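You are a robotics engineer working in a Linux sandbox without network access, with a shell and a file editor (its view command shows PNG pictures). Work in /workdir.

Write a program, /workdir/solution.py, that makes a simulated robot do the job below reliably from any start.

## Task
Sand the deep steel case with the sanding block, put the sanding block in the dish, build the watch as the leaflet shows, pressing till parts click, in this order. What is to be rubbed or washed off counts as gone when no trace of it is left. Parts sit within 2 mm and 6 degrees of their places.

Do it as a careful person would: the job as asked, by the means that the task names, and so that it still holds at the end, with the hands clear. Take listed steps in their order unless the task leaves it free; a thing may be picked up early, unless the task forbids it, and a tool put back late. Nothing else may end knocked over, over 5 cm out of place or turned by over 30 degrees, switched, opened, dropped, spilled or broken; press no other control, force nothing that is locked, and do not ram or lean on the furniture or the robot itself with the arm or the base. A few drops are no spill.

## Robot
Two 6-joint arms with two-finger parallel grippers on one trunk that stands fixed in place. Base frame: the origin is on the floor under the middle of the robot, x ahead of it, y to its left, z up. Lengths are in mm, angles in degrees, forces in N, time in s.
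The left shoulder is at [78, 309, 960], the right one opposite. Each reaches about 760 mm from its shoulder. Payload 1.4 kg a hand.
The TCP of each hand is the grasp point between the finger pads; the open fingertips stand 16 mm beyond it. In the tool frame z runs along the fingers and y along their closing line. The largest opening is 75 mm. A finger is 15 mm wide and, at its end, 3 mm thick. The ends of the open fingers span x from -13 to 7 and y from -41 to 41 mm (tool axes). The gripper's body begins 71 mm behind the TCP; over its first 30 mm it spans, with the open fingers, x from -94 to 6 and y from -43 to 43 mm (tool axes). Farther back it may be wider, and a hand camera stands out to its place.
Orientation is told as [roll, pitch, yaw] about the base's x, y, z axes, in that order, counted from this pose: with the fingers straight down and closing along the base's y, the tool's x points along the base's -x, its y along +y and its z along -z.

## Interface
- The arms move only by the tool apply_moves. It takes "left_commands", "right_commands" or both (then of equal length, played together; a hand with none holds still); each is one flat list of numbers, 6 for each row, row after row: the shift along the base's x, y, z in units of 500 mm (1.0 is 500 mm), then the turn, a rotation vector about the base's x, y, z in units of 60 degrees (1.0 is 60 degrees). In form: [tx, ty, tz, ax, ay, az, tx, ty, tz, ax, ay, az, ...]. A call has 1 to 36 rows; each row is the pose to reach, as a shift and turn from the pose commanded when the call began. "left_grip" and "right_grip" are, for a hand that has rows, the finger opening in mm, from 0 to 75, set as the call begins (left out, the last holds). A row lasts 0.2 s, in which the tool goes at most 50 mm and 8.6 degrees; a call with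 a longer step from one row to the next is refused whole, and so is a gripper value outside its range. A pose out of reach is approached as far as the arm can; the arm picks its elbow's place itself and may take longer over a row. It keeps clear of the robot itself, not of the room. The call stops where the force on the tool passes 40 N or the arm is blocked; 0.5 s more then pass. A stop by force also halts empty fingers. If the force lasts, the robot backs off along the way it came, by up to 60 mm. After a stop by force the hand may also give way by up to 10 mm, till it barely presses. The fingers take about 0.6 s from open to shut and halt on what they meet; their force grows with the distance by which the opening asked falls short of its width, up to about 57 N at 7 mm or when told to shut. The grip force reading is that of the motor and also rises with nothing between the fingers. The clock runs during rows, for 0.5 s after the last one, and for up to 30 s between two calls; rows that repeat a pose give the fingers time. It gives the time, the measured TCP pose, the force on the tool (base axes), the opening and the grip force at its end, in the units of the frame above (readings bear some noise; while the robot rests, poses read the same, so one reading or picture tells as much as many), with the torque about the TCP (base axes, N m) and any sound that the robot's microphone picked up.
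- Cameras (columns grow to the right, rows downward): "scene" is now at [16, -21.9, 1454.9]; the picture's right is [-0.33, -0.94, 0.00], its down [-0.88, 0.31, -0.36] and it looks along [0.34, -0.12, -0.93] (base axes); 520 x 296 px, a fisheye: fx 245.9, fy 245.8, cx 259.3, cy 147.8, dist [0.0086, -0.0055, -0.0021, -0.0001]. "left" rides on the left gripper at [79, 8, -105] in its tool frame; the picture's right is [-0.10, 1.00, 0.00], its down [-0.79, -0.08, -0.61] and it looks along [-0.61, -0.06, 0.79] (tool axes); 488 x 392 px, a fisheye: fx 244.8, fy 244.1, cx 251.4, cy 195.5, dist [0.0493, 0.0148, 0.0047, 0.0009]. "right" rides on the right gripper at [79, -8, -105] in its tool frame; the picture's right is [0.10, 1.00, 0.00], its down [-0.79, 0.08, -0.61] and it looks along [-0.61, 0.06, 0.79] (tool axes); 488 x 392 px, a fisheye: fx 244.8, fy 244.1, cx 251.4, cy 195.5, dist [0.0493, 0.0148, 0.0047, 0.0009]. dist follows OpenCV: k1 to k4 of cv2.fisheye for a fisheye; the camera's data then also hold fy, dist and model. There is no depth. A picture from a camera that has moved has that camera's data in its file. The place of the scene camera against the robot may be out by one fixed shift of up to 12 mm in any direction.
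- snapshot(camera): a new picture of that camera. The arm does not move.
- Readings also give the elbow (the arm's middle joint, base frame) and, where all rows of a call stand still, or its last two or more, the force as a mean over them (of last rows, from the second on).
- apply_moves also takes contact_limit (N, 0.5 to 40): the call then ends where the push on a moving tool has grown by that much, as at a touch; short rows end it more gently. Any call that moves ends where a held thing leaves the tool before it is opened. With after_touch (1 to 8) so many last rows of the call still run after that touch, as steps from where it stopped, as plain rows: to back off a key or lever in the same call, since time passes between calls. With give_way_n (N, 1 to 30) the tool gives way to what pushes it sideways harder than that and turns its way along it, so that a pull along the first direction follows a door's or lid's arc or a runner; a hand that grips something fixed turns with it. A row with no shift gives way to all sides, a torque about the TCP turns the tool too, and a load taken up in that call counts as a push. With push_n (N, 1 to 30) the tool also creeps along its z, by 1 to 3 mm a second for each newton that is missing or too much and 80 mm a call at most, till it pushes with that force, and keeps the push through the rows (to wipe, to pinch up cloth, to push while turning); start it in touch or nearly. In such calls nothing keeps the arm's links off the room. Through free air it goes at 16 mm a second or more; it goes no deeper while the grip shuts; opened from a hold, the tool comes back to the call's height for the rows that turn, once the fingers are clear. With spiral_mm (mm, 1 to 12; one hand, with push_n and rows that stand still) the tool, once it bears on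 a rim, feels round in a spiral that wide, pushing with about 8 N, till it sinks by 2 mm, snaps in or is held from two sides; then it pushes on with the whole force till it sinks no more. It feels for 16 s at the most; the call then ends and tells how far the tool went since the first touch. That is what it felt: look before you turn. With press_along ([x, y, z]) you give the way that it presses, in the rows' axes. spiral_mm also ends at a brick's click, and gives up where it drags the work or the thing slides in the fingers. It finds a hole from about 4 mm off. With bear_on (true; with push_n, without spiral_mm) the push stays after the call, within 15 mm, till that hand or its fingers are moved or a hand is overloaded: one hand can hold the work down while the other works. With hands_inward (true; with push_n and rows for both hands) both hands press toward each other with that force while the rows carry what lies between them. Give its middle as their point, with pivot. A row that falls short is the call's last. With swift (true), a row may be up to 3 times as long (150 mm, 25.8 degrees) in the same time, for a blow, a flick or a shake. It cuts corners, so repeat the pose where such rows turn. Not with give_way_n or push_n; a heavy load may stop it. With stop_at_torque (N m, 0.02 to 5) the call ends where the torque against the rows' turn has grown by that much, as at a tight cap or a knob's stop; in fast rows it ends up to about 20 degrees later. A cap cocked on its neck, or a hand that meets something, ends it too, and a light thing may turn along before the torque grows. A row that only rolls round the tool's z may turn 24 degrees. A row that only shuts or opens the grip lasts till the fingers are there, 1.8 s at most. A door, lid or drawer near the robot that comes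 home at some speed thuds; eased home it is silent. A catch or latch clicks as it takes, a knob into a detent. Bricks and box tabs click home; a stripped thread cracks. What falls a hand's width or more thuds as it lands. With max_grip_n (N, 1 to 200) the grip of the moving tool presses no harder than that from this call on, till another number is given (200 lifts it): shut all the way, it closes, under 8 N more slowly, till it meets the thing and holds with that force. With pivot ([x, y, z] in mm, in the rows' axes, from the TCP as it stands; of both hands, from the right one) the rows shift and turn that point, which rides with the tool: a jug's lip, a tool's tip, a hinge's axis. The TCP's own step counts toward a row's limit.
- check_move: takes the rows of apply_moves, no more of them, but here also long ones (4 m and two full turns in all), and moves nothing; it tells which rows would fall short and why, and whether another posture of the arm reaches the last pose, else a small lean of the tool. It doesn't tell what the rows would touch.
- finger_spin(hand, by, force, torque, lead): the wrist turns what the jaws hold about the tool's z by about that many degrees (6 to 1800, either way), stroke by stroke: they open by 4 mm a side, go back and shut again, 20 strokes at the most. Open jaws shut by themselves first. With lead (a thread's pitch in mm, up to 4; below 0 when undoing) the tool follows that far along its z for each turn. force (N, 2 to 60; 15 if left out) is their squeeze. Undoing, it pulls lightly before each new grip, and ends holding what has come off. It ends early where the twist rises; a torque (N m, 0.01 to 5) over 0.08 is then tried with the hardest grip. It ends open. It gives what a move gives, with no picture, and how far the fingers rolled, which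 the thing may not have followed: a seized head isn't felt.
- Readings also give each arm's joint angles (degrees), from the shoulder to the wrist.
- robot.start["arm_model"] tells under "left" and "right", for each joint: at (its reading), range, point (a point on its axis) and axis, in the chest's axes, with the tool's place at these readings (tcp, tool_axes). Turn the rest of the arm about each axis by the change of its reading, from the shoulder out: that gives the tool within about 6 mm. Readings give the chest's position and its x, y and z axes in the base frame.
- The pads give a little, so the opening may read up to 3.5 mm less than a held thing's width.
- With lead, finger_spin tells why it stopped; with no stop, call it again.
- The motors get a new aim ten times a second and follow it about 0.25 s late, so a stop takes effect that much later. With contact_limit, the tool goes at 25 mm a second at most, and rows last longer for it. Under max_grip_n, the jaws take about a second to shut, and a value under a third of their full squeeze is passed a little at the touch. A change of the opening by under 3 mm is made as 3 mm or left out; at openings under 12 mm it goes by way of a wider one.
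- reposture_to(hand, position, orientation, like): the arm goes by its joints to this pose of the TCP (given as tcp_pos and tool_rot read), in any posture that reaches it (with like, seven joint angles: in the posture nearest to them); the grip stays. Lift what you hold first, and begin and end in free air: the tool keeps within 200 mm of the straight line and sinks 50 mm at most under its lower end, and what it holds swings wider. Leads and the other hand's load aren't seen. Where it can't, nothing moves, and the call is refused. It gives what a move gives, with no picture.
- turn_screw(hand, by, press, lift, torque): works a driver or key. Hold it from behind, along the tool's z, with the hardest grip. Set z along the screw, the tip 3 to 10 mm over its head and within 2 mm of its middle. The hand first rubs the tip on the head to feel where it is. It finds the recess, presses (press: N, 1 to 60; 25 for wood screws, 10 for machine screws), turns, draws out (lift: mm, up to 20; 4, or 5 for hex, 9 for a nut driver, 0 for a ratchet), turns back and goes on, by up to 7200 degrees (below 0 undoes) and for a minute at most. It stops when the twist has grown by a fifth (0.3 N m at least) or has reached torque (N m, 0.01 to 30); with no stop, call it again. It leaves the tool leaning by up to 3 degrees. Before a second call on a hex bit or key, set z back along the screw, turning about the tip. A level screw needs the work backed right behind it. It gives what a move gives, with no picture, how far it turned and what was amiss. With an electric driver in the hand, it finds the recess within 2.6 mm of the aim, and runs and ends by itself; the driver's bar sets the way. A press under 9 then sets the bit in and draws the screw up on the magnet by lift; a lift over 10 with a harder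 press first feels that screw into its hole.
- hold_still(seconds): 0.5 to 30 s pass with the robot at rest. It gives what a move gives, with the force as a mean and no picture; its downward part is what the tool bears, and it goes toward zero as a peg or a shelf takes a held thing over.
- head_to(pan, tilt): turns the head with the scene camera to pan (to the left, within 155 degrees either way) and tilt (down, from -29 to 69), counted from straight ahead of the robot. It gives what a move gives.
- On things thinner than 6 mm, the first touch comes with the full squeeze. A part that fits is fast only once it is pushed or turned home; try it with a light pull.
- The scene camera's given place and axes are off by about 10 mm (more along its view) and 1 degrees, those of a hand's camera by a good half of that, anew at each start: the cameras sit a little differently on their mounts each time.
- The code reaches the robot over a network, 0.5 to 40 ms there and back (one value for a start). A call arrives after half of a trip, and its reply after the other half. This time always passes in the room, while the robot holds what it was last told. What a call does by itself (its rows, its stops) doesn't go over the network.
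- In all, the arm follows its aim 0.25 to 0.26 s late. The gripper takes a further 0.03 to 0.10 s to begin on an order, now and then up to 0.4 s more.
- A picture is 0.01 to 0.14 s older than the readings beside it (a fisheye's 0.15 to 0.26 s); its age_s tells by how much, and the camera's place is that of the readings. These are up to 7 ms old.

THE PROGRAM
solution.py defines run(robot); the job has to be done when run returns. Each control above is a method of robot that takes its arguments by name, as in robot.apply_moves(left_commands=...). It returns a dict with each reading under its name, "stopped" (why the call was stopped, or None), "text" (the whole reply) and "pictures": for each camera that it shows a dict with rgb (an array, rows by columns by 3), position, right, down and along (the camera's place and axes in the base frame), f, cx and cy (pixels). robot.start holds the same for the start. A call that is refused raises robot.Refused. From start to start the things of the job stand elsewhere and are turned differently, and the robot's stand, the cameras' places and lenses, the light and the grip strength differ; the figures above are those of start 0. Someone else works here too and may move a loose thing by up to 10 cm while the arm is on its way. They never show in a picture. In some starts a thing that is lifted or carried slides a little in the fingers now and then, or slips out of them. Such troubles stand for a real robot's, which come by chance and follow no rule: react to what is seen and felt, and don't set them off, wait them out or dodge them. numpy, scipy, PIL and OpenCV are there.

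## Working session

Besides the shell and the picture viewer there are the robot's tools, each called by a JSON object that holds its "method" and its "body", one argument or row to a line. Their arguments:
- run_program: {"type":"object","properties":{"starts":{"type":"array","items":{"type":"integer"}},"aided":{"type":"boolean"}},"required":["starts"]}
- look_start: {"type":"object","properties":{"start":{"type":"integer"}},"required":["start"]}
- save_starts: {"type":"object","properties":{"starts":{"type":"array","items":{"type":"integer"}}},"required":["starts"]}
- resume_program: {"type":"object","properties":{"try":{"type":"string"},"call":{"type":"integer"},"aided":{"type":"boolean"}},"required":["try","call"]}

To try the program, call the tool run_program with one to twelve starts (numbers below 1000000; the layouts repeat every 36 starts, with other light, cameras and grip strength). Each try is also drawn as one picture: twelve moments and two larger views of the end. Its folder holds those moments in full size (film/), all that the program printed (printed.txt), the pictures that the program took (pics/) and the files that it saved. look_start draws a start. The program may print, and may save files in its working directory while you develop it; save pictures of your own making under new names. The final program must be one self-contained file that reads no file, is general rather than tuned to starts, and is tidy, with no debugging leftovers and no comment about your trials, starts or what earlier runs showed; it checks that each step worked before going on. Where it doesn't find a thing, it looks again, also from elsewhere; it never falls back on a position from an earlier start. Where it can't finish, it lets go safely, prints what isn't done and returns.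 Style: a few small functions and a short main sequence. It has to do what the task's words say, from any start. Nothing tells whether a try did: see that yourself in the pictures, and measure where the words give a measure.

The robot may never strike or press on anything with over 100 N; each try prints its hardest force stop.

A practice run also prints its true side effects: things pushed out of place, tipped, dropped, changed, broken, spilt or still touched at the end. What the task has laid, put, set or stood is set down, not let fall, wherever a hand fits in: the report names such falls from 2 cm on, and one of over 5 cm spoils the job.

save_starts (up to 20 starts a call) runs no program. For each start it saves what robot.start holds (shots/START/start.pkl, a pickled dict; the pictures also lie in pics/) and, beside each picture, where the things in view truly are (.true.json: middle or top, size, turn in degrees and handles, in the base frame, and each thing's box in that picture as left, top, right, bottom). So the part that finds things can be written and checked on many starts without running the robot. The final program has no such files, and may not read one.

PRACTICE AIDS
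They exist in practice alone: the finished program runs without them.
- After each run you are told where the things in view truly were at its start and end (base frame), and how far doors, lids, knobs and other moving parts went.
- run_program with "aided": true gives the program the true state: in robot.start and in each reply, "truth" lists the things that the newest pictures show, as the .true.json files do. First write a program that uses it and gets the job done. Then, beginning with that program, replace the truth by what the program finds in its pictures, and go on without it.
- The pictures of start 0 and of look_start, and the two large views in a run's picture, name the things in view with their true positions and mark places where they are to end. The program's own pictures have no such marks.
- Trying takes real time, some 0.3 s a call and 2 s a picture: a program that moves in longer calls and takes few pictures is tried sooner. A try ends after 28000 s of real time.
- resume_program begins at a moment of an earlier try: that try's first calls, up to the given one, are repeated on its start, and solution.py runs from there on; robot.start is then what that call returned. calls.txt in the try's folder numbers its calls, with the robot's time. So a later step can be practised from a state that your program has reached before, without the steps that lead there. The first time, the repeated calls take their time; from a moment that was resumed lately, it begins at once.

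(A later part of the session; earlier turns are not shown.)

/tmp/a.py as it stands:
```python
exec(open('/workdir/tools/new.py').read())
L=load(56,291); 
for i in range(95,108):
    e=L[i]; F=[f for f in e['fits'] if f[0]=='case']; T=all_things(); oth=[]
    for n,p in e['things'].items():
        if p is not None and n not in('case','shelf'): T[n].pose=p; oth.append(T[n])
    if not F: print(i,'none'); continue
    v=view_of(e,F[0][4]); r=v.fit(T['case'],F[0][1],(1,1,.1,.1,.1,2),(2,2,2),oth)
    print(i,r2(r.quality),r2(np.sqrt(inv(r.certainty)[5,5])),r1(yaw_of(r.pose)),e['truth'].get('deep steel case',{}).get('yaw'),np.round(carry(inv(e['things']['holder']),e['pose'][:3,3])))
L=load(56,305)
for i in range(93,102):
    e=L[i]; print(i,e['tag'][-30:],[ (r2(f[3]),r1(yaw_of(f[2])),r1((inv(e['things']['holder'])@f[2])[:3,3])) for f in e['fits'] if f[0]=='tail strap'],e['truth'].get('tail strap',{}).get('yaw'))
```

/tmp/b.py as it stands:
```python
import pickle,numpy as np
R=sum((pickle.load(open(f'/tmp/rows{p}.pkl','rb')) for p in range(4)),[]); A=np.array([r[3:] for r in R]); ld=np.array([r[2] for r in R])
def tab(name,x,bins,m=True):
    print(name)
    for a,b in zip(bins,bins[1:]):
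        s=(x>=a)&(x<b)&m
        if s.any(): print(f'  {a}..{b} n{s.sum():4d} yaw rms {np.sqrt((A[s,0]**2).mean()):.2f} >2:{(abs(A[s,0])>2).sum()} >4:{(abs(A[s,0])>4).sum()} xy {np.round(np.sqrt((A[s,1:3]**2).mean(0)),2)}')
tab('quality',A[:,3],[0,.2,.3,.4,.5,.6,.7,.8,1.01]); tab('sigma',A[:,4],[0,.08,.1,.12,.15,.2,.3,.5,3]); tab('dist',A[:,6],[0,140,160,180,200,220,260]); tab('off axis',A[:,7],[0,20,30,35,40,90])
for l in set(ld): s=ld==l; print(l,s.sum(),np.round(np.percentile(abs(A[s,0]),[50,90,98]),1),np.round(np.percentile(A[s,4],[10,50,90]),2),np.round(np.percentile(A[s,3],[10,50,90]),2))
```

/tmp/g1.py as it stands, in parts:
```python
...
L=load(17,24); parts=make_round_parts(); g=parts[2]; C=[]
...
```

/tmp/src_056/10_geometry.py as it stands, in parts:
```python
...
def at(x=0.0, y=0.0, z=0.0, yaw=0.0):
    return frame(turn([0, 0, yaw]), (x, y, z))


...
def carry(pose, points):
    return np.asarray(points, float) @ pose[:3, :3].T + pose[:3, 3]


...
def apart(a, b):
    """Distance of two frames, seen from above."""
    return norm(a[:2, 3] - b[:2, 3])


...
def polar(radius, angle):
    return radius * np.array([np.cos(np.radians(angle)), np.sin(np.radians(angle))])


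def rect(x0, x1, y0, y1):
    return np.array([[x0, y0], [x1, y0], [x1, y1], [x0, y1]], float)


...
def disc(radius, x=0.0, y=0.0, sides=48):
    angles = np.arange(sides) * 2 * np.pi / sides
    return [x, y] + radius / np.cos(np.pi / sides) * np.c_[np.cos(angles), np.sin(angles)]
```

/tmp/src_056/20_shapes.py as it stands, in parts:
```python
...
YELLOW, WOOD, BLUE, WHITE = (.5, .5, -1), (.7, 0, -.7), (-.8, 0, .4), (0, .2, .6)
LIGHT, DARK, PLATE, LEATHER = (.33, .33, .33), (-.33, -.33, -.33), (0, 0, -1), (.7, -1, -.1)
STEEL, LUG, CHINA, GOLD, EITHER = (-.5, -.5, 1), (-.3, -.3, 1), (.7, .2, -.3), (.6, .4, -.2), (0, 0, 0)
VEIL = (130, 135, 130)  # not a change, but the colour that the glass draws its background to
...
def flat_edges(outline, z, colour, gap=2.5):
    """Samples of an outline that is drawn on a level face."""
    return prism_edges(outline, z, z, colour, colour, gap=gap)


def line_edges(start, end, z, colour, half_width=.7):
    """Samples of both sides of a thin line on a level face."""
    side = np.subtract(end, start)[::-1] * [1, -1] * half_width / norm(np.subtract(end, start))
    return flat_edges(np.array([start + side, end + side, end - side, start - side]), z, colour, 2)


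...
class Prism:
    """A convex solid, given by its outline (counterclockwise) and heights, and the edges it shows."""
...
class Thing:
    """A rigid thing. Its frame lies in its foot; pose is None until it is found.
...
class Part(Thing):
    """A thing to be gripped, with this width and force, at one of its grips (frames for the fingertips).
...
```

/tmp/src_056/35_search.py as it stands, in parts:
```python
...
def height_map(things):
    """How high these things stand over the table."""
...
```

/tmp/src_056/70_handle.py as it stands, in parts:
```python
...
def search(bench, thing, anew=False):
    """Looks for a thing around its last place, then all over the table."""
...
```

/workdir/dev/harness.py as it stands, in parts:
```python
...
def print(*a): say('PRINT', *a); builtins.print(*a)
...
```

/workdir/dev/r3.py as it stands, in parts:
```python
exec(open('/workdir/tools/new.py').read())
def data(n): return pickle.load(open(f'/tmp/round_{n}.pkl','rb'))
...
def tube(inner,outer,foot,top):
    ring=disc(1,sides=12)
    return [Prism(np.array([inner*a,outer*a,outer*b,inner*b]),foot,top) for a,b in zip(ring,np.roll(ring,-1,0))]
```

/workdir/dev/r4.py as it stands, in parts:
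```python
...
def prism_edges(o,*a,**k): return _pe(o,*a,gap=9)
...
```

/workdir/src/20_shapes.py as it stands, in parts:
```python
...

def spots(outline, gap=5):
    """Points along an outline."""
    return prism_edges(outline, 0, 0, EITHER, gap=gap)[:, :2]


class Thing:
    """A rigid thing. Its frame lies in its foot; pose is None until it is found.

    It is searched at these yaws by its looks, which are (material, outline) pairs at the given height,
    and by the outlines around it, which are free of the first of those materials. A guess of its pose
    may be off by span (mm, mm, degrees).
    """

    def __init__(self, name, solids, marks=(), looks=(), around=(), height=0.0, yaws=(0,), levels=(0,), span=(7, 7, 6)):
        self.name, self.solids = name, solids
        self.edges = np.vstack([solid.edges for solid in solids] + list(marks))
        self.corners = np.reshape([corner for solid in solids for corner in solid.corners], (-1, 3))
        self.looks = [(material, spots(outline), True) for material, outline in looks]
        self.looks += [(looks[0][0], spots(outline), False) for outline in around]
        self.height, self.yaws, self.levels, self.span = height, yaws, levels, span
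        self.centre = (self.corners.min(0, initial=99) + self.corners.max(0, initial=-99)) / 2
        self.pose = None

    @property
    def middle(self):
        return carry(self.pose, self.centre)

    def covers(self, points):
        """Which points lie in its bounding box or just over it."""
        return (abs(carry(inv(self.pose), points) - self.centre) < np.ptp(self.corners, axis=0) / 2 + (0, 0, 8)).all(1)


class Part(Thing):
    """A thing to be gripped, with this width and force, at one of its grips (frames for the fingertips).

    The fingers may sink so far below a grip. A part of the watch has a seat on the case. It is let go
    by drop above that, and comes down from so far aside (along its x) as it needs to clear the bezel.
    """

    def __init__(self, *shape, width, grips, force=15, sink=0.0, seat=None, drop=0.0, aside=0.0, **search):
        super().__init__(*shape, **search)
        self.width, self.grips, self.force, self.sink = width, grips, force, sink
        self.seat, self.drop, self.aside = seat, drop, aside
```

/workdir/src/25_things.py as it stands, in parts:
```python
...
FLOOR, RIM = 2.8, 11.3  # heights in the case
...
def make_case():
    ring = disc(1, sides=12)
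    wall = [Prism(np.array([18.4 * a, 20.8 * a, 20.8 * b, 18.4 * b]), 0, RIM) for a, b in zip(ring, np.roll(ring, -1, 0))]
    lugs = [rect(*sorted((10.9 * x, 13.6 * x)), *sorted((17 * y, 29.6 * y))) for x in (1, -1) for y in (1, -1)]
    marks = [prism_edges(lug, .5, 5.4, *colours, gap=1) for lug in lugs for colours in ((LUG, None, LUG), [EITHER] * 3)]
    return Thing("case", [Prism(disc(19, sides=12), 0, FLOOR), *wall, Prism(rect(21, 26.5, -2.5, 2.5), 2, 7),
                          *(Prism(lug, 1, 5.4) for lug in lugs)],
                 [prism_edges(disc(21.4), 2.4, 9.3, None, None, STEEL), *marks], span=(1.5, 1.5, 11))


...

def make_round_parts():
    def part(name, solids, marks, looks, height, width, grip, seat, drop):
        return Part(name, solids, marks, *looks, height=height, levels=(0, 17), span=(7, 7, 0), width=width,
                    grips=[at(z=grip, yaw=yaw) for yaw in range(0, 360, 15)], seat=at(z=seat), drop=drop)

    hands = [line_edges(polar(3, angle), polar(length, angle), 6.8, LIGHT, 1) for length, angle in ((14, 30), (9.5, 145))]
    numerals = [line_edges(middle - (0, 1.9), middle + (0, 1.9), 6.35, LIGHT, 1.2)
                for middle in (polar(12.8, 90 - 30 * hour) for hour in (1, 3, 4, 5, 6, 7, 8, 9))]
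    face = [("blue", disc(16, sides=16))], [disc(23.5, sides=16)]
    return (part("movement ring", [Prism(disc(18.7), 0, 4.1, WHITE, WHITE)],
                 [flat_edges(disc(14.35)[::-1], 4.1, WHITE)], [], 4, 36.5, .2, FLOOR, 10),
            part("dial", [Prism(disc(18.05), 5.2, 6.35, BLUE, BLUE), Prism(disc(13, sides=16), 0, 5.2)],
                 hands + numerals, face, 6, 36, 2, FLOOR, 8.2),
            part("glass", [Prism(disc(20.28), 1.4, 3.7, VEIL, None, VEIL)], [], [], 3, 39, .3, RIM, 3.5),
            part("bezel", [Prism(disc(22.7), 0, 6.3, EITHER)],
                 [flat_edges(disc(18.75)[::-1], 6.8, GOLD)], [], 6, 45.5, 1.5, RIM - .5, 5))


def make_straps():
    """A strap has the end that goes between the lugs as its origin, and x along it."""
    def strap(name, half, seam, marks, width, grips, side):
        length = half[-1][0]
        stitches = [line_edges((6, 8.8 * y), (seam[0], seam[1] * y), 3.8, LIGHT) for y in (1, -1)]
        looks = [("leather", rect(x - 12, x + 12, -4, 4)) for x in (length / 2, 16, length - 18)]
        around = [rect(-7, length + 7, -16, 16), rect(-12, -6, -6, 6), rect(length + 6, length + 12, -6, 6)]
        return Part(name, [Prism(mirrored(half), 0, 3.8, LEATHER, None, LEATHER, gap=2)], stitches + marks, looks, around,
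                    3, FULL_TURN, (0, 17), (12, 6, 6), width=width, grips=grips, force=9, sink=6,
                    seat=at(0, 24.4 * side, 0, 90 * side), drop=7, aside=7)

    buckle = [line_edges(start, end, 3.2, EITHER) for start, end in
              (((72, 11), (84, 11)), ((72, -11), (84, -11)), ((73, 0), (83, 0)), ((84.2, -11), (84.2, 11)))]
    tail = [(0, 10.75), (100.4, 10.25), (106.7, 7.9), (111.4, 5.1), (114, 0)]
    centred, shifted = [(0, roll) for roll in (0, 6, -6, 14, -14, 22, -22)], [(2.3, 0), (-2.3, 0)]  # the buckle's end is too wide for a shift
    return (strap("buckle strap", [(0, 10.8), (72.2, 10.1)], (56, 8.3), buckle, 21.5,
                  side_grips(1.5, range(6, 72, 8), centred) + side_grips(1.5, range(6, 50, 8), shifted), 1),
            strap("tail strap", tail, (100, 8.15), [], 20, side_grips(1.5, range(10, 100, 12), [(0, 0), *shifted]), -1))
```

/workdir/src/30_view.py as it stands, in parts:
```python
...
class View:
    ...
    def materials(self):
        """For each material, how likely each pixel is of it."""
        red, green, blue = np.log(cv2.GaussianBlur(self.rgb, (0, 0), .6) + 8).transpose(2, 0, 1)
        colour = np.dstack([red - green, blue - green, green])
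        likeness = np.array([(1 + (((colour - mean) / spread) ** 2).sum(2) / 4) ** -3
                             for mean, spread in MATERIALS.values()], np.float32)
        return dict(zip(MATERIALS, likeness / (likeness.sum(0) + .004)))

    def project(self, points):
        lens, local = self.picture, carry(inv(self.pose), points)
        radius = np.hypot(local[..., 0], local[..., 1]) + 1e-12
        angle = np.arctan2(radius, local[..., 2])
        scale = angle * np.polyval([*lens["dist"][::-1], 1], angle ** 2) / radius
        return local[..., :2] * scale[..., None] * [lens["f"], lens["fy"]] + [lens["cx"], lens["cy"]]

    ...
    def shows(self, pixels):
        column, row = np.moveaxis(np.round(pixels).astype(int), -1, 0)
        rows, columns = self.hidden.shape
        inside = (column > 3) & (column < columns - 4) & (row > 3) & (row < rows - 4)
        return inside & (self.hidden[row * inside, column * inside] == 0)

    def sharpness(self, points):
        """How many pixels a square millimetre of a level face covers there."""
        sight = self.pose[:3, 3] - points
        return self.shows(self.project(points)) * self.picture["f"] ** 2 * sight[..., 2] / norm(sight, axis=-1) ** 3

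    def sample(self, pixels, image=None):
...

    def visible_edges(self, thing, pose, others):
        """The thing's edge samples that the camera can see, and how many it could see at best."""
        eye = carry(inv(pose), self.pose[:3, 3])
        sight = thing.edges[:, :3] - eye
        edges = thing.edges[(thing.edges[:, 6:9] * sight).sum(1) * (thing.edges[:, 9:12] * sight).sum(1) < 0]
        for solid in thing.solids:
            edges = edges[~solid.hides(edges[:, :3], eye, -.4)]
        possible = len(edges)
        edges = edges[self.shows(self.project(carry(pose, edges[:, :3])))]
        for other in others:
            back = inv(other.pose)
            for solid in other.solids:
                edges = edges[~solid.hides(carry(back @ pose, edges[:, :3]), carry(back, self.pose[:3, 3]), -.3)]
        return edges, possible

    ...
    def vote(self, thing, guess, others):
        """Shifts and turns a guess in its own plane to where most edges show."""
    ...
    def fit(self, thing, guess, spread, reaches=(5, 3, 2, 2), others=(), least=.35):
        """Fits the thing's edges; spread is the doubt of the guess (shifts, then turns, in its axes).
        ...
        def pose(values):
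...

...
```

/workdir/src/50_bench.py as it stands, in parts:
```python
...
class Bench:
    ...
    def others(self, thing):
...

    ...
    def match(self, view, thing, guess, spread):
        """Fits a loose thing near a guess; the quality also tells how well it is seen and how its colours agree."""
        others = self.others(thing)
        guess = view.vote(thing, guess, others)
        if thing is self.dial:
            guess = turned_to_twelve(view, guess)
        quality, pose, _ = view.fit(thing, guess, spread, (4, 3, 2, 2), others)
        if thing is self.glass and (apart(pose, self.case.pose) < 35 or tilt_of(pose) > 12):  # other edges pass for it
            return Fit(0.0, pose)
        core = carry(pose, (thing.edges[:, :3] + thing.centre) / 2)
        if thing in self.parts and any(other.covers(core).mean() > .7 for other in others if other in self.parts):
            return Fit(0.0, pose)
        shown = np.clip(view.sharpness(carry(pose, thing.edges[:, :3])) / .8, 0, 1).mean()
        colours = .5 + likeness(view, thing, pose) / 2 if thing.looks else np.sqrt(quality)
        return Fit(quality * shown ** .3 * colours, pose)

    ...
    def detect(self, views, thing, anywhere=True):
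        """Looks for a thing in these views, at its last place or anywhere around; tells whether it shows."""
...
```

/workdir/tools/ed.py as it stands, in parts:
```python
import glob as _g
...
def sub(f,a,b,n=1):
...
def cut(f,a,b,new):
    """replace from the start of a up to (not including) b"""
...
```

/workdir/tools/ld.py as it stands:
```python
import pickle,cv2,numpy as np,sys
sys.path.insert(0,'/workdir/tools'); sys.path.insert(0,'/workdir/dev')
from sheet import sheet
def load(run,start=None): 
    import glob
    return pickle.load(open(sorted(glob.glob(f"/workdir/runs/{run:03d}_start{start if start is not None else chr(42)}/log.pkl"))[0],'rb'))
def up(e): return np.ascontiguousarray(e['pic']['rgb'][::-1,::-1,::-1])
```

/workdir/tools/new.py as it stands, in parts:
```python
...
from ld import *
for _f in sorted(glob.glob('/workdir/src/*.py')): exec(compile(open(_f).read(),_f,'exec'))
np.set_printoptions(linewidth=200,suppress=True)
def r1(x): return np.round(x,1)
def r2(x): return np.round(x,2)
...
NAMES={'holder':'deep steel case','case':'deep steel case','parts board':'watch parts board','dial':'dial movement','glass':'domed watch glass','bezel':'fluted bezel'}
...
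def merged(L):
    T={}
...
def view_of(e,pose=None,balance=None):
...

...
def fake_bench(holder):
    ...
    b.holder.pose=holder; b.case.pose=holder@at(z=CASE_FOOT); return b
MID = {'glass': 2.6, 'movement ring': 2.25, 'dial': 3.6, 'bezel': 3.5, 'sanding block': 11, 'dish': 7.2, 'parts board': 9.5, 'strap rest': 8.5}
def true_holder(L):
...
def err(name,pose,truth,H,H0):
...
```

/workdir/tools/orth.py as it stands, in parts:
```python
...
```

```bash
cd /workdir && python3 - <<'E'
exec(open('tools/ed.py').read())
sub('20','''def spots(outline''','''def tube(inner, outer, top):
    """The convex pieces of a round wall."""
    ring = disc(1, sides=12)
    return [Prism(np.array([inner * a, outer * a, outer * b, inner * b]), 0, top) for a, b in zip(ring, np.roll(ring, -1, 0))]


def spots(outline''')
cut('25','''    ring = disc(1, sides=12)''','''    lugs = ''','')
sub('25','''[Prism(disc(19, sides=12), 0, FLOOR), *wall, Prism(rect(21, 26.5, -2.5, 2.5), 2, 7),
                          *(Prism''','''[Prism(disc(19, sides=12), 0, FLOOR), *tube(18.4, 20.8, RIM), Prism(rect(21, 26.5, -2.5, 2.5), 2, 7),
                          *(Prism''')
cut('25','''    return (part("movement ring"''','''            part("dial"''','''    ring = [prism_edges(outline, .2, 4.2, EITHER, LIGHT, EITHER) for outline in (disc(18.6), disc(14.35)[::-1])]
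    bezel = [prism_edges(disc(22.9), 0, 5.8, EITHER, EITHER, EITHER),
             prism_edges(disc(18.85)[::-1], 1.6, 6.7, EITHER, GOLD, EITHER)]
    return (part("movement ring", tube(15, 18.1, 4), ring, [], 4, 36.5, .2, FLOOR, 10),
''')
cut('25','''            part("bezel"''','''def make_straps''','''            part("bezel", tube(19.6, 22.4, 5.8), bezel, [], 6, 45.5, 1.5, RIM - .5, 5))


''')
E
cat > dev/r9.py <<'E'
# survey detection of the round parts with the present models (argv[1] = src dir)
import sys; SRC=sys.argv[1]
exec(open('/workdir/tools/new.py').read().replace("/workdir/src/",SRC+'/'))
import time
R={'movement ring':[], 'bezel':[]}
for d in sorted(glob.glob('/workdir/runs/05[267]_start*')+glob.glob('/workdir/runs/04[12]_start*')+glob.glob('/workdir/runs/035_start*')):
    run,st=int(d.split('/')[-1][:3]),int(d.split('start')[1]); L=load(run,st); H0=true_holder(L)
    S=[e for e in L[:12] if e['tag'].startswith('survey')]; nxt=L[len(S)] if len(L)>len(S) else None
    if nxt is None: continue
    b=fake_bench(nxt['things']['holder']); T=merged(S)
    for t in b.loose: t.pose=nxt['things'][t.name]
    V=[view_of(e) for e in S]; b.ring.pose=b.bezel.pose=b.glass.pose=None
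    for t in (b.ring,b.bezel):
        F=[]; f0=b.fit
        def spy(*a): r=f0(*a); F.append(r); return r
        b.fit=spy; t0=time.process_time(); ok=b.detect(V,t); dt=time.process_time()-t0; b.fit=f0
        E=[(f.quality,norm(err(t.name,f.pose,T,b.holder.pose,H0)[:2])) for f in F if f.pose is not None]
        R[t.name].append((max([q for q,e in E if e<7],default=0),max([q for q,e in E if e>=7],default=0),dt))
for n,r in R.items():
    r=np.array(r); print(n,'true',r2(np.sort(r[:,0])[[0,1,2,3,len(r)//2]]),'false',r2(np.sort(r[:,1])[::-1][[0,1,2,3,len(r)//2]]),'wrong',(r[:,1]>r[:,0]).sum(),'of',len(r),'cpu',r1(r[:,2].mean()))
E
(python3 dev/r9.py /tmp/src_056 > /tmp/o1.txt 2>&1 &) ; time python3 dev/r9.py /workdir/src; cat /tmp/o1.txt
```

```text
movement ring true [0.53 0.61 0.62 0.65 0.69] false [0.37 0.37 0.37 0.35 0.31] wrong 0 of 33 cpu 1.2
bezel true [0.51 0.55 0.55 0.56 0.63] false [0.58 0.54 0.54 0.47 0.26] wrong 0 of 33 cpu 1.3
movement ring true [0.74 0.93 0.93 0.94 0.99] false [0.31 0.3  0.29 0.29 0.23] wrong 0 of 33 cpu 1.1
bezel true [0.76 0.81 0.83 0.85 0.9 ] false [0.39 0.35 0.33 0.32 0.26] wrong 0 of 33 cpu 1.1
real	1m25.833s
user	1m24.228s
sys	0m0.795s
```

```bash
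cd /workdir && python3 - <<'E'
exec(open('tools/ed.py').read())
cut('25','''def make_round_parts''','''def make_straps''','''def make_round_parts():
    def part(name, solids, marks, height, width, grip, seat, drop, **options):
        return Part(name, solids, marks, height=height, levels=(0, 17), span=(7, 7, 0), width=width, drop=drop,
                    grips=[at(z=grip, yaw=yaw) for yaw in range(0, 360, 15)], seat=at(z=seat), **options)

    hands = [line_edges(polar(3, angle), polar(length, angle), 6.8, LIGHT, 1) for length, angle in ((14, 30), (9.5, 145))]
    numerals = [line_edges(middle - (0, 1.9), middle + (0, 1.9), 6.35, LIGHT, 1.2)
                for middle in (polar(12.8, 90 - 30 * hour) for hour in (1, 3, 4, 5, 6, 7, 8, 9))]
    ring_outlines = disc(18.65), disc(14.35)[::-1]
    ring_top = [flat_edges(outline, 4.1, WHITE) for outline in ring_outlines]
    ring_walls = [prism_edges(outline, .2, 4.2, EITHER, LIGHT, EITHER) for outline in ring_outlines]
    bezel_top = [prism_edges(disc(22.7), 0, 6.3, EITHER), flat_edges(disc(18.75)[::-1], 6.8, GOLD)]
    bezel_walls = [prism_edges(disc(22.9), 0, 5.8, EITHER, EITHER, EITHER),
                   prism_edges(disc(18.85)[::-1], 1.6, 6.7, EITHER, GOLD, EITHER)]
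    return (part("movement ring", tube(15, 18.1, 4), ring_top, 4, 36.5, .2, FLOOR, 10, details=ring_walls),
            part("dial", [Prism(disc(18.05), 5.2, 6.35, BLUE, BLUE), Prism(disc(13, sides=16), 0, 5.2)], hands + numerals,
                 6, 36, 2, FLOOR, 8.2, looks=[("blue", disc(16, sides=16))], around=[disc(23.5, sides=16)]),
            part("glass", [Prism(disc(20.28), 1.4, 3.7, VEIL, None, VEIL)], [], 3, 39, .3, RIM, 3.5),
            part("bezel", tube(19.6, 22.4, 5.8), bezel_top, 6, 45.5, 1.5, RIM - .5, 5, details=bezel_walls))


''')
sub('20','''may be off by span (mm, mm, degrees).
''','''may be off by span (mm, mm, degrees). Details are the edges that it shows from close by, if they differ.
''')
sub('20','''levels=(0,), span=(7, 7, 6)):''','''levels=(0,),
                 span=(7, 7, 6), details=()):''')
sub('20','''        self.corners = np.reshape([corner''','''        self.details = np.vstack(details or [self.edges])
        self.corners = np.reshape([corner''')
sub('30','''        sight = thing.edges[:, :3] - eye
        edges = thing.edges[(thing.edges[:, 6:9] * sight).sum(1) * (thing.edges[:, 9:12] * sight).sum(1) < 0]
''','''        edges = thing.details if norm(eye) < 195 else thing.edges
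        sight = edges[:, :3] - eye
        edges = edges[(edges[:, 6:9] * sight).sum(1) * (edges[:, 9:12] * sight).sum(1) < 0]
''')
E
cat > dev/r10.py <<'E'
# scores of the ring / bezel at their seats in near views where they are there / not there
import sys; SRC=sys.argv[1]
exec(open('/workdir/tools/new.py').read().replace("/workdir/src/",SRC+'/'))
R={}
for d in sorted(glob.glob('/workdir/runs/05[67]_start*')+glob.glob('/workdir/runs/041_start*')):
    run,st=int(d.split('/')[-1][:3]),int(d.split('start')[1]); L=load(run,st); H0=true_holder(L); n={}
    for i,e in enumerate(L):
        if e['things']['holder'] is None or e['load'] or norm((e['pose']-e['things']['case'])[:3,3])>200 or max([f[3] for f in e['fits'] if f[0]=='holder'],default=0)<.7: continue
        b=fake_bench(e['things']['holder']); b.case.pose=e['things']['case']; v=view_of(e)
        if v.sharpness(b.case.pose[None,:3,3])[0]<.5: continue
        there=lambda k:(lambda t:bool(t and 'centre' in t and norm((t['centre']-H0)[:2])<3))(e['truth'].get(NAMES.get(k,k)))
        for t in (b.ring,b.bezel):
            if t is b.ring and there('dial'): continue
            k=(t.name,there(t.name)); n[k]=n.get(k,0)+1
            if n[k]>6: continue
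            R.setdefault(k,[]).append(b.fit(v,t,b.case.pose@t.seat,height_map([b.holder,b.case])).quality)
for k,r in sorted(R.items()): print(k,len(r),r2(np.percentile(r,[0,10,50,90,100])))
E
(python3 dev/r10.py /tmp/src_056 > /tmp/o1.txt 2>&1 &) ; time python3 dev/r10.py /workdir/src; sleep 3; cat /tmp/o1.txt
```

```text
('bezel', False) 86 [0.18 0.29 0.39 0.5  0.6 ]
('bezel', True) 77 [0.32 0.49 0.63 0.76 0.84]
('movement ring', False) 13 [0.23 0.25 0.3  0.42 0.47]
('movement ring', True) 37 [0.46 0.53 0.65 0.8  0.83]
('bezel', False) 86 [0.12 0.2  0.35 0.56 0.74]
('bezel', True) 77 [0.38 0.47 0.81 0.95 1.  ]
('movement ring', False) 13 [0.14 0.17 0.25 0.34 0.38]
('movement ring', True) 37 [0.47 0.61 0.74 1.   1.  ]
real	0m44.017s
user	0m43.569s
sys	0m0.266s
```

```bash
cd /workdir && python3 - <<'E'
exec(open('tools/ed.py').read())
sub('20','''may be off by span (mm, mm, degrees). Details are the edges that it shows from close by, if they differ.
''','''may be off by span (mm, mm, degrees).
''')
sub('20','''levels=(0,),
                 span=(7, 7, 6), details=()):''','''levels=(0,), span=(7, 7, 6)):''')
sub('20','''        self.details = np.vstack(details or [self.edges])
''','')
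sub('30','''        edges = thing.details if norm(eye) < 195 else thing.edges
        sight = edges[:, :3] - eye
        edges = edges[(edges[:, 6:9] * sight).sum(1) * (edges[:, 9:12] * sight).sum(1) < 0]
''','''        sight = thing.edges[:, :3] - eye
        edges = thing.edges[(thing.edges[:, 6:9] * sight).sum(1) * (thing.edges[:, 9:12] * sight).sum(1) < 0]
''')
sub('20','''to clear the bezel.
''','''to clear the bezel.
    Details are the edges that it shows from close by, in the fingers, if they differ.
''')
sub('20','drop=0.0, aside=0.0, **search):','drop=0.0, aside=0.0, details=(), **search):')
sub('20','''        self.seat, self.drop, self.aside = seat, drop, aside
''','''        self.seat, self.drop, self.aside = seat, drop, aside
        self.close_up = Thing(self.name, self.solids, details, span=self.span) if details else self
''')
sub('50','''        others = self.others(thing)
        still = view.fit(thing, thing.pose, (.8, .8, .8, 1, 1, 1.5), (2, 2, 2), others)
        slid = view.fit(thing, view.vote(thing, thing.pose, others), (2, 2, 2.5, 5, 5, 2), (5, 3, 2, 2), others)''',
'''        shape, others = thing.close_up, self.others(thing)
        still = view.fit(shape, thing.pose, (.8, .8, .8, 1, 1, 1.5), (2, 2, 2), others)
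        slid = view.fit(shape, view.vote(shape, thing.pose, others), (2, 2, 2.5, 5, 5, 2), (5, 3, 2, 2), others)''')
E
python3 - <<'E'
import re,glob
R={}
for f in sorted(glob.glob('/workdir/runs/05[2567]_start*/log.txt')):
    cur=None
    for l in open(f):
        m=re.search(r'> press (\w+)',l)
        if m: cur=[m[1],f.split('/')[-2].replace('_start',':'),[]]
        m=re.search(r'stage (\d+) tip (\S+)',l)
        if m and cur: cur[2].append(float(m[2]))
        m=re.search(r'TR after clicks (\d)',l)
        if m and cur: R.setdefault((cur[0].replace('buckle','strap').replace('tail','strap'),m[1]!='0'),[]).append((cur[1],cur[2])); cur=None
import numpy as np
for k,v in sorted(R.items()):
    print(k,len(v))
    if k[1]:
        for s in range(5):
            a=[t[s] for _,t in v if len(t)>s+1]; b=[t[s] for _,t in v if len(t)==s+1]
            if a or b: print('   stage',s,'no click yet',len(a),a and np.round(np.percentile(a,[0,10,50,100]),1),'| clicked',len(b),b and np.round(np.percentile(b,[0,50,100]),1))
    else: print('   ',' '.join(f'{n}{t}' for n,t in v))
E
```

```text
('bezel', False) 10
    055:293[0.6] 055:293[13.7, 12.0, 10.2, 9.6, -2.3] 055:293[-2.5] 055:293[10.1, 8.6, 6.6, 6.2, -2.5] 055:293[-3.0] 055:293[7.1, 4.4, 2.7, 2.2, -6.9] 056:305[6.3, 3.0, 2.9, 3.0, 5.8] 057:292[2.9, -4.0, -5.4, -5.5, -2.2] 057:292[2.0, -3.7, -5.5, -5.6, -2.3] 057:292[2.7, 0.4, -0.6, -0.8, 2.3]
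('bezel', True) 21
   stage 0 no click yet 16 [5.2 5.4 6.2 7.5] | clicked 0 []
   stage 1 no click yet 16 [3.2 3.6 4.9 6.5] | clicked 0 []
   stage 2 no click yet 13 [2.5 2.6 4.  5.7] | clicked 3 [3.5 3.8 4.7]
   stage 3 no click yet 13 [2.4 2.4 3.8 5.5] | clicked 0 []
   stage 4 no click yet 0 [] | clicked 13 [-3.7  7.8 10.5]
('glass', False) 2
    052:305[] 052:305[]
('glass', True) 22
   stage 0 no click yet 17 [3.3 3.5 4.6 5.7] | clicked 0 []
   stage 1 no click yet 17 [1.6 2.  3.1 5. ] | clicked 0 []
   stage 2 no click yet 17 [0.4 0.8 2.8 4.2] | clicked 0 []
   stage 3 no click yet 15 [0.4 0.6 2.8 4.1] | clicked 2 [1.5 1.6 1.7]
   stage 4 no click yet 0 [] | clicked 15 [2.5 5.5 8.3]
('strap', False) 20
    052:294[] 052:294[] 052:294[] 052:294[] 052:294[] 052:294[] 052:294[] 052:294[] 052:294[] 052:294[] 052:294[] 052:294[] 052:294[] 052:294[] 052:294[] 052:294[] 052:307[] 056:291[9.8, 8.1, 7.8, 7.7, 13.8] 056:307[9.4, 7.3, 7.5, 7.7, 13.6] 057:291[10.0, 8.1, 8.0, 7.6, 14.2]
('strap', True) 32
   stage 0 no click yet 26 [10.  10.1 10.9 13.1] | clicked 0 []
   stage 1 no click yet 21 [ 7.9  8.4  9.1 12. ] | clicked 5 [ 9.   9.1 10. ]
   stage 2 no click yet 18 [ 7.1  7.9  9.  10.2] | clicked 3 [7.2 8.2 9.7]
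   stage 3 no click yet 16 [ 7.7  7.9  9.1 10.2] | clicked 2 [6.5 7.  7.4]
   stage 4 no click yet 0 [] | clicked 16 [ 0.2 13.4 16.8]
```

```bash
cd /workdir && cat > dev/r11.py <<'E'
exec(open('/workdir/tools/new.py').read())
R={}
for d in sorted(glob.glob('/workdir/runs/05[2567]_start*')+glob.glob('/workdir/runs/04[12]_start*')):
    run,st=int(d.split('/')[-1][:3]),int(d.split('start')[1]); L=load(run,st); H0=true_holder(L); n={}
    for i,e in enumerate(L):
        t=e['truth'].get('fluted bezel')
        if e['things']['holder'] is None or e['load'] or not t or 'centre' not in t: continue
        for f in e['fits']:
            if f[0]!='bezel' or f[3]<.5: continue
            E=norm(err('bezel',f[2],e['truth'],e['things']['holder'],H0)[:2]); near=apart(f[2],e['things']['case'])<12
            if 5<E<15: continue
            k=('true' if E<=5 else 'false','seat' if near else 'else'); n[k]=n.get(k,0)+1
            if n[k]>10: continue
            v=view_of(e,f[4]); px=v.project(carry(f[2],np.c_[disc(20.7),np.full(48,6.7)])); ok=v.shows(px)
            if ok.sum()<5: continue
            c=np.log(v.sample(px[None])[0,ok].clip(0)+8); R.setdefault(k,[]).append((np.median(c[:,0]-c[:,2]),v.sample(px[None],v.materials['wood']+v.materials['yellow'])[0,ok].mean()))
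for k,r in sorted(R.items()): print(k,len(r),r2(np.percentile(r,[0,2,10,50,90,98,100],axis=0).T).tolist())
E
python3 dev/r11.py; ./lg 057 292 'look #73' 60 1 'detect parts\|detect tail\|detect buckle\|detect strap rest\|regain\|arrive\|stage\|grip' | cut -c1-180 | grep -v 'look #' | head -30
```

```text
('false', 'else') 49 [[-0.5, -0.31, -0.24, 0.29, 0.47, 0.64, 0.82], [0.01, 0.01, 0.01, 0.61, 0.88, 0.95, 0.97]]
('false', 'seat') 22 [[-0.11, -0.1, -0.06, 0.09, 0.31, 0.33, 0.34], [0.24, 0.25, 0.26, 0.39, 0.58, 0.62, 0.62]]
('true', 'else') 335 [[-0.11, -0.04, 0.35, 0.46, 0.5, 0.53, 0.56], [0.12, 0.35, 0.75, 0.94, 0.96, 0.97, 0.98]]
('true', 'seat') 105 [[-0.12, -0.09, 0.4, 0.48, 0.51, 0.55, 0.57], [0.02, 0.18, 0.77, 0.91, 0.95, 0.98, 0.98]]
 737.8 TEXT ['stopped in row 2 (right hand): the arm was blocked (hand on something outside); the commanded pose is now the measured one'] [-6.2, -2.8, 2.2] width 40.6
 740.2 TR after clicks 0 case 3,1 y-91 t0 z22..33 | dial 1,1 y-93 t0 z24..31 | glass 0,1 y147 t0 z32..37
 747.2 detect bezel any ok #75 0.70 q 0.79 next [0.4] (-27.8 -28 15.4 y2.3 t29.2) T[-30 -29 -4..39 y96 t40] E[0.5 0.2 0.4]
 747.2 < click_in False
 747.2 ! fit_cover Trouble('the bezel did not click')
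 747.2 PRINT the bezel did not click
 747.2 > fit_cover bezel 6.80 39 @503
 747.2 > take bezel 0.00 [] @503
 747.2 route bezel right tool (-35.5 -31.9 31.8 y70.2 t30.7) lean 2 goal 1 cpu 0.2
 761.7 detect bezel ok #76 0.56 q 0.68 next [] (-27.3 -27.8 14.2 y7 t35.6) T[-30 -29 -4..39 y96 t40] E[0.8 0.1 -1.0]
 761.7 detect bezel any ok #76 0.56 q 0.68 next [0.27] (-27.4 -27.9 14.3 y11.3 t35.6) T[-30 -29 -4..39 y96 t40] E[0.8 0 -0.9]
 761.7 route bezel right tool (-36.4 -33.4 29.6 y91.6 t36.5) lean 2 goal 1 cpu 0.2
 768.2 detect bezel ok #77 0.65 q 0.75 next [] (-27 -28.4 14.6 y12.6 t35.4) T[-30 -29 -4..39 y96 t40] E[1 -0.4 -0.6]
 768.2 detect bezel any ok #77 0.65 q 0.64 next [0.12] (-27.7 -31.8 17 y3.4 t37.8) T[-30 -29 -4..39 y96 t40] E[0.2 -3.8 1.7]
 768.2 route bezel right tool (-36.6 -33.5 29.8 y79.8 t32.7) lean -6 goal 7 cpu 0.2
 774.2 detect bezel ok #78 0.58 q 0.70 next [] (-27.6 -27.9 13.6 y17.5 t34.1) T[-30 -29 -4..39 y96 t40] E[0.6 -0.1 -1.5]
 774.2 detect bezel any ok #78 0.57 q 0.69 next [0.02] (-27.3 -27.3 13.2 y6.4 t36.5) T[-30 -29 -4..39 y96 t40] E[0.9 0.4 -2.0]
 774.2 route bezel right tool (-36 -34.3 28.4 y69.7 t31.9) lean -6 goal 7 cpu 0.2
 779.6 detect bezel ok #79 0.61 q 0.72 next [] (-27.2 -28.6 13.6 y11.5 t35.9) T[-30 -29 -4..39 y96 t40] E[1 -0.8 -1.6]
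 779.6 detect bezel any ok #79 0.56 q 0.68 next [0.12] (-27.3 -28.8 13.7 y15.1 t34.7) T[-30 -29 -4..39 y96 t40] E[0.9 -1 -1.4]
 779.6 route bezel right tool (-35.9 -35.2 29.2 y80.3 t31.1) lean -6 goal 7 cpu 0.3
 787 detect bezel NO #80 0.35 q 0.49 next [] (-26.8 -32.4 14.4 y17 t34.5) T[-30 -29 -4..39 y96 t40] E[1.3 -4.5 -0.7]
 793.5 detect bezel ok #81 0.36 q 0.51 next [] (-25.9 -31.6 14.2 y16.4 t33.8) T[-30 -29 -4..39 y96 t40] E[2.2 -3.6 -0.9]
 800 detect bezel ok #82 0.36 q 0.51 next [] (-26.9 -29.7 13.4 y17.6 t31.4) T[-30 -29 -4..39 y96 t40] E[1.3 -1.6 -1.6]
 806.5 detect bezel ok #83 0.42 q 0.56 next [] (-26.8 -28.7 12.8 y19.8 t31.7) T[-30 -29 -4..39 y96 t40] E[1.4 -0.7 -2.2]
 813.1 detect bezel ok #84 0.42 q 0.56 next [] (-26.9 -30 14 y21.8 t33.5) T[-30 -29 -4..39 y96 t40] E[1.4 -2.2 -1.1]
 817.3 route bezel right tool (-38.5 -35.3 46.3 y88.5 t28.4) lean -9 goal 7 cpu 0.0
 817.3 > land right case (0 0 15.8 y-150 t0.0) [0.80 0.80 1.60] @558
 852.7 > let_go right @581
 858 detect bezel ok #89 0.59 q 0.71 next [] (0.1 -0.8 32.5 y-150 t0.0) T[0 -1 32..39 y-69 t0] E[-0.1 0.2 0.0]
```

```bash
cd /workdir && ls && wc -l src/*.py && cat mk.sh && ls runs | tail -8
```

```text
__pycache__
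dev
ev
lg
mk.sh
pics
rs
runs
shots
solution.py
src
st
start0
tools
v
  104 src/10_geometry.py
  115 src/20_shapes.py
  105 src/25_things.py
  169 src/30_view.py
  123 src/35_search.py
  272 src/40_arm.py
  186 src/50_bench.py
  112 src/60_plan.py
  252 src/70_handle.py
  250 src/80_job.py
 1688 total
#!/bin/bash
# ./mk.sh            -> clean solution.py
# ./mk.sh a.py b.py  -> src + dev/a.py + harness + dev/b.py ... ("H" stands for the harness)
cd /workdir; cat src/*.py > solution.py
for f in "$@"; do if [ $f = H ]; then cat dev/harness.py; else cat dev/$f; fi >> solution.py; done
python3 -m py_compile solution.py && wc -l solution.py
056_start305
056_start307
057_start291
057_start292
057_start305
057_start310
057_start319
057_start321
```

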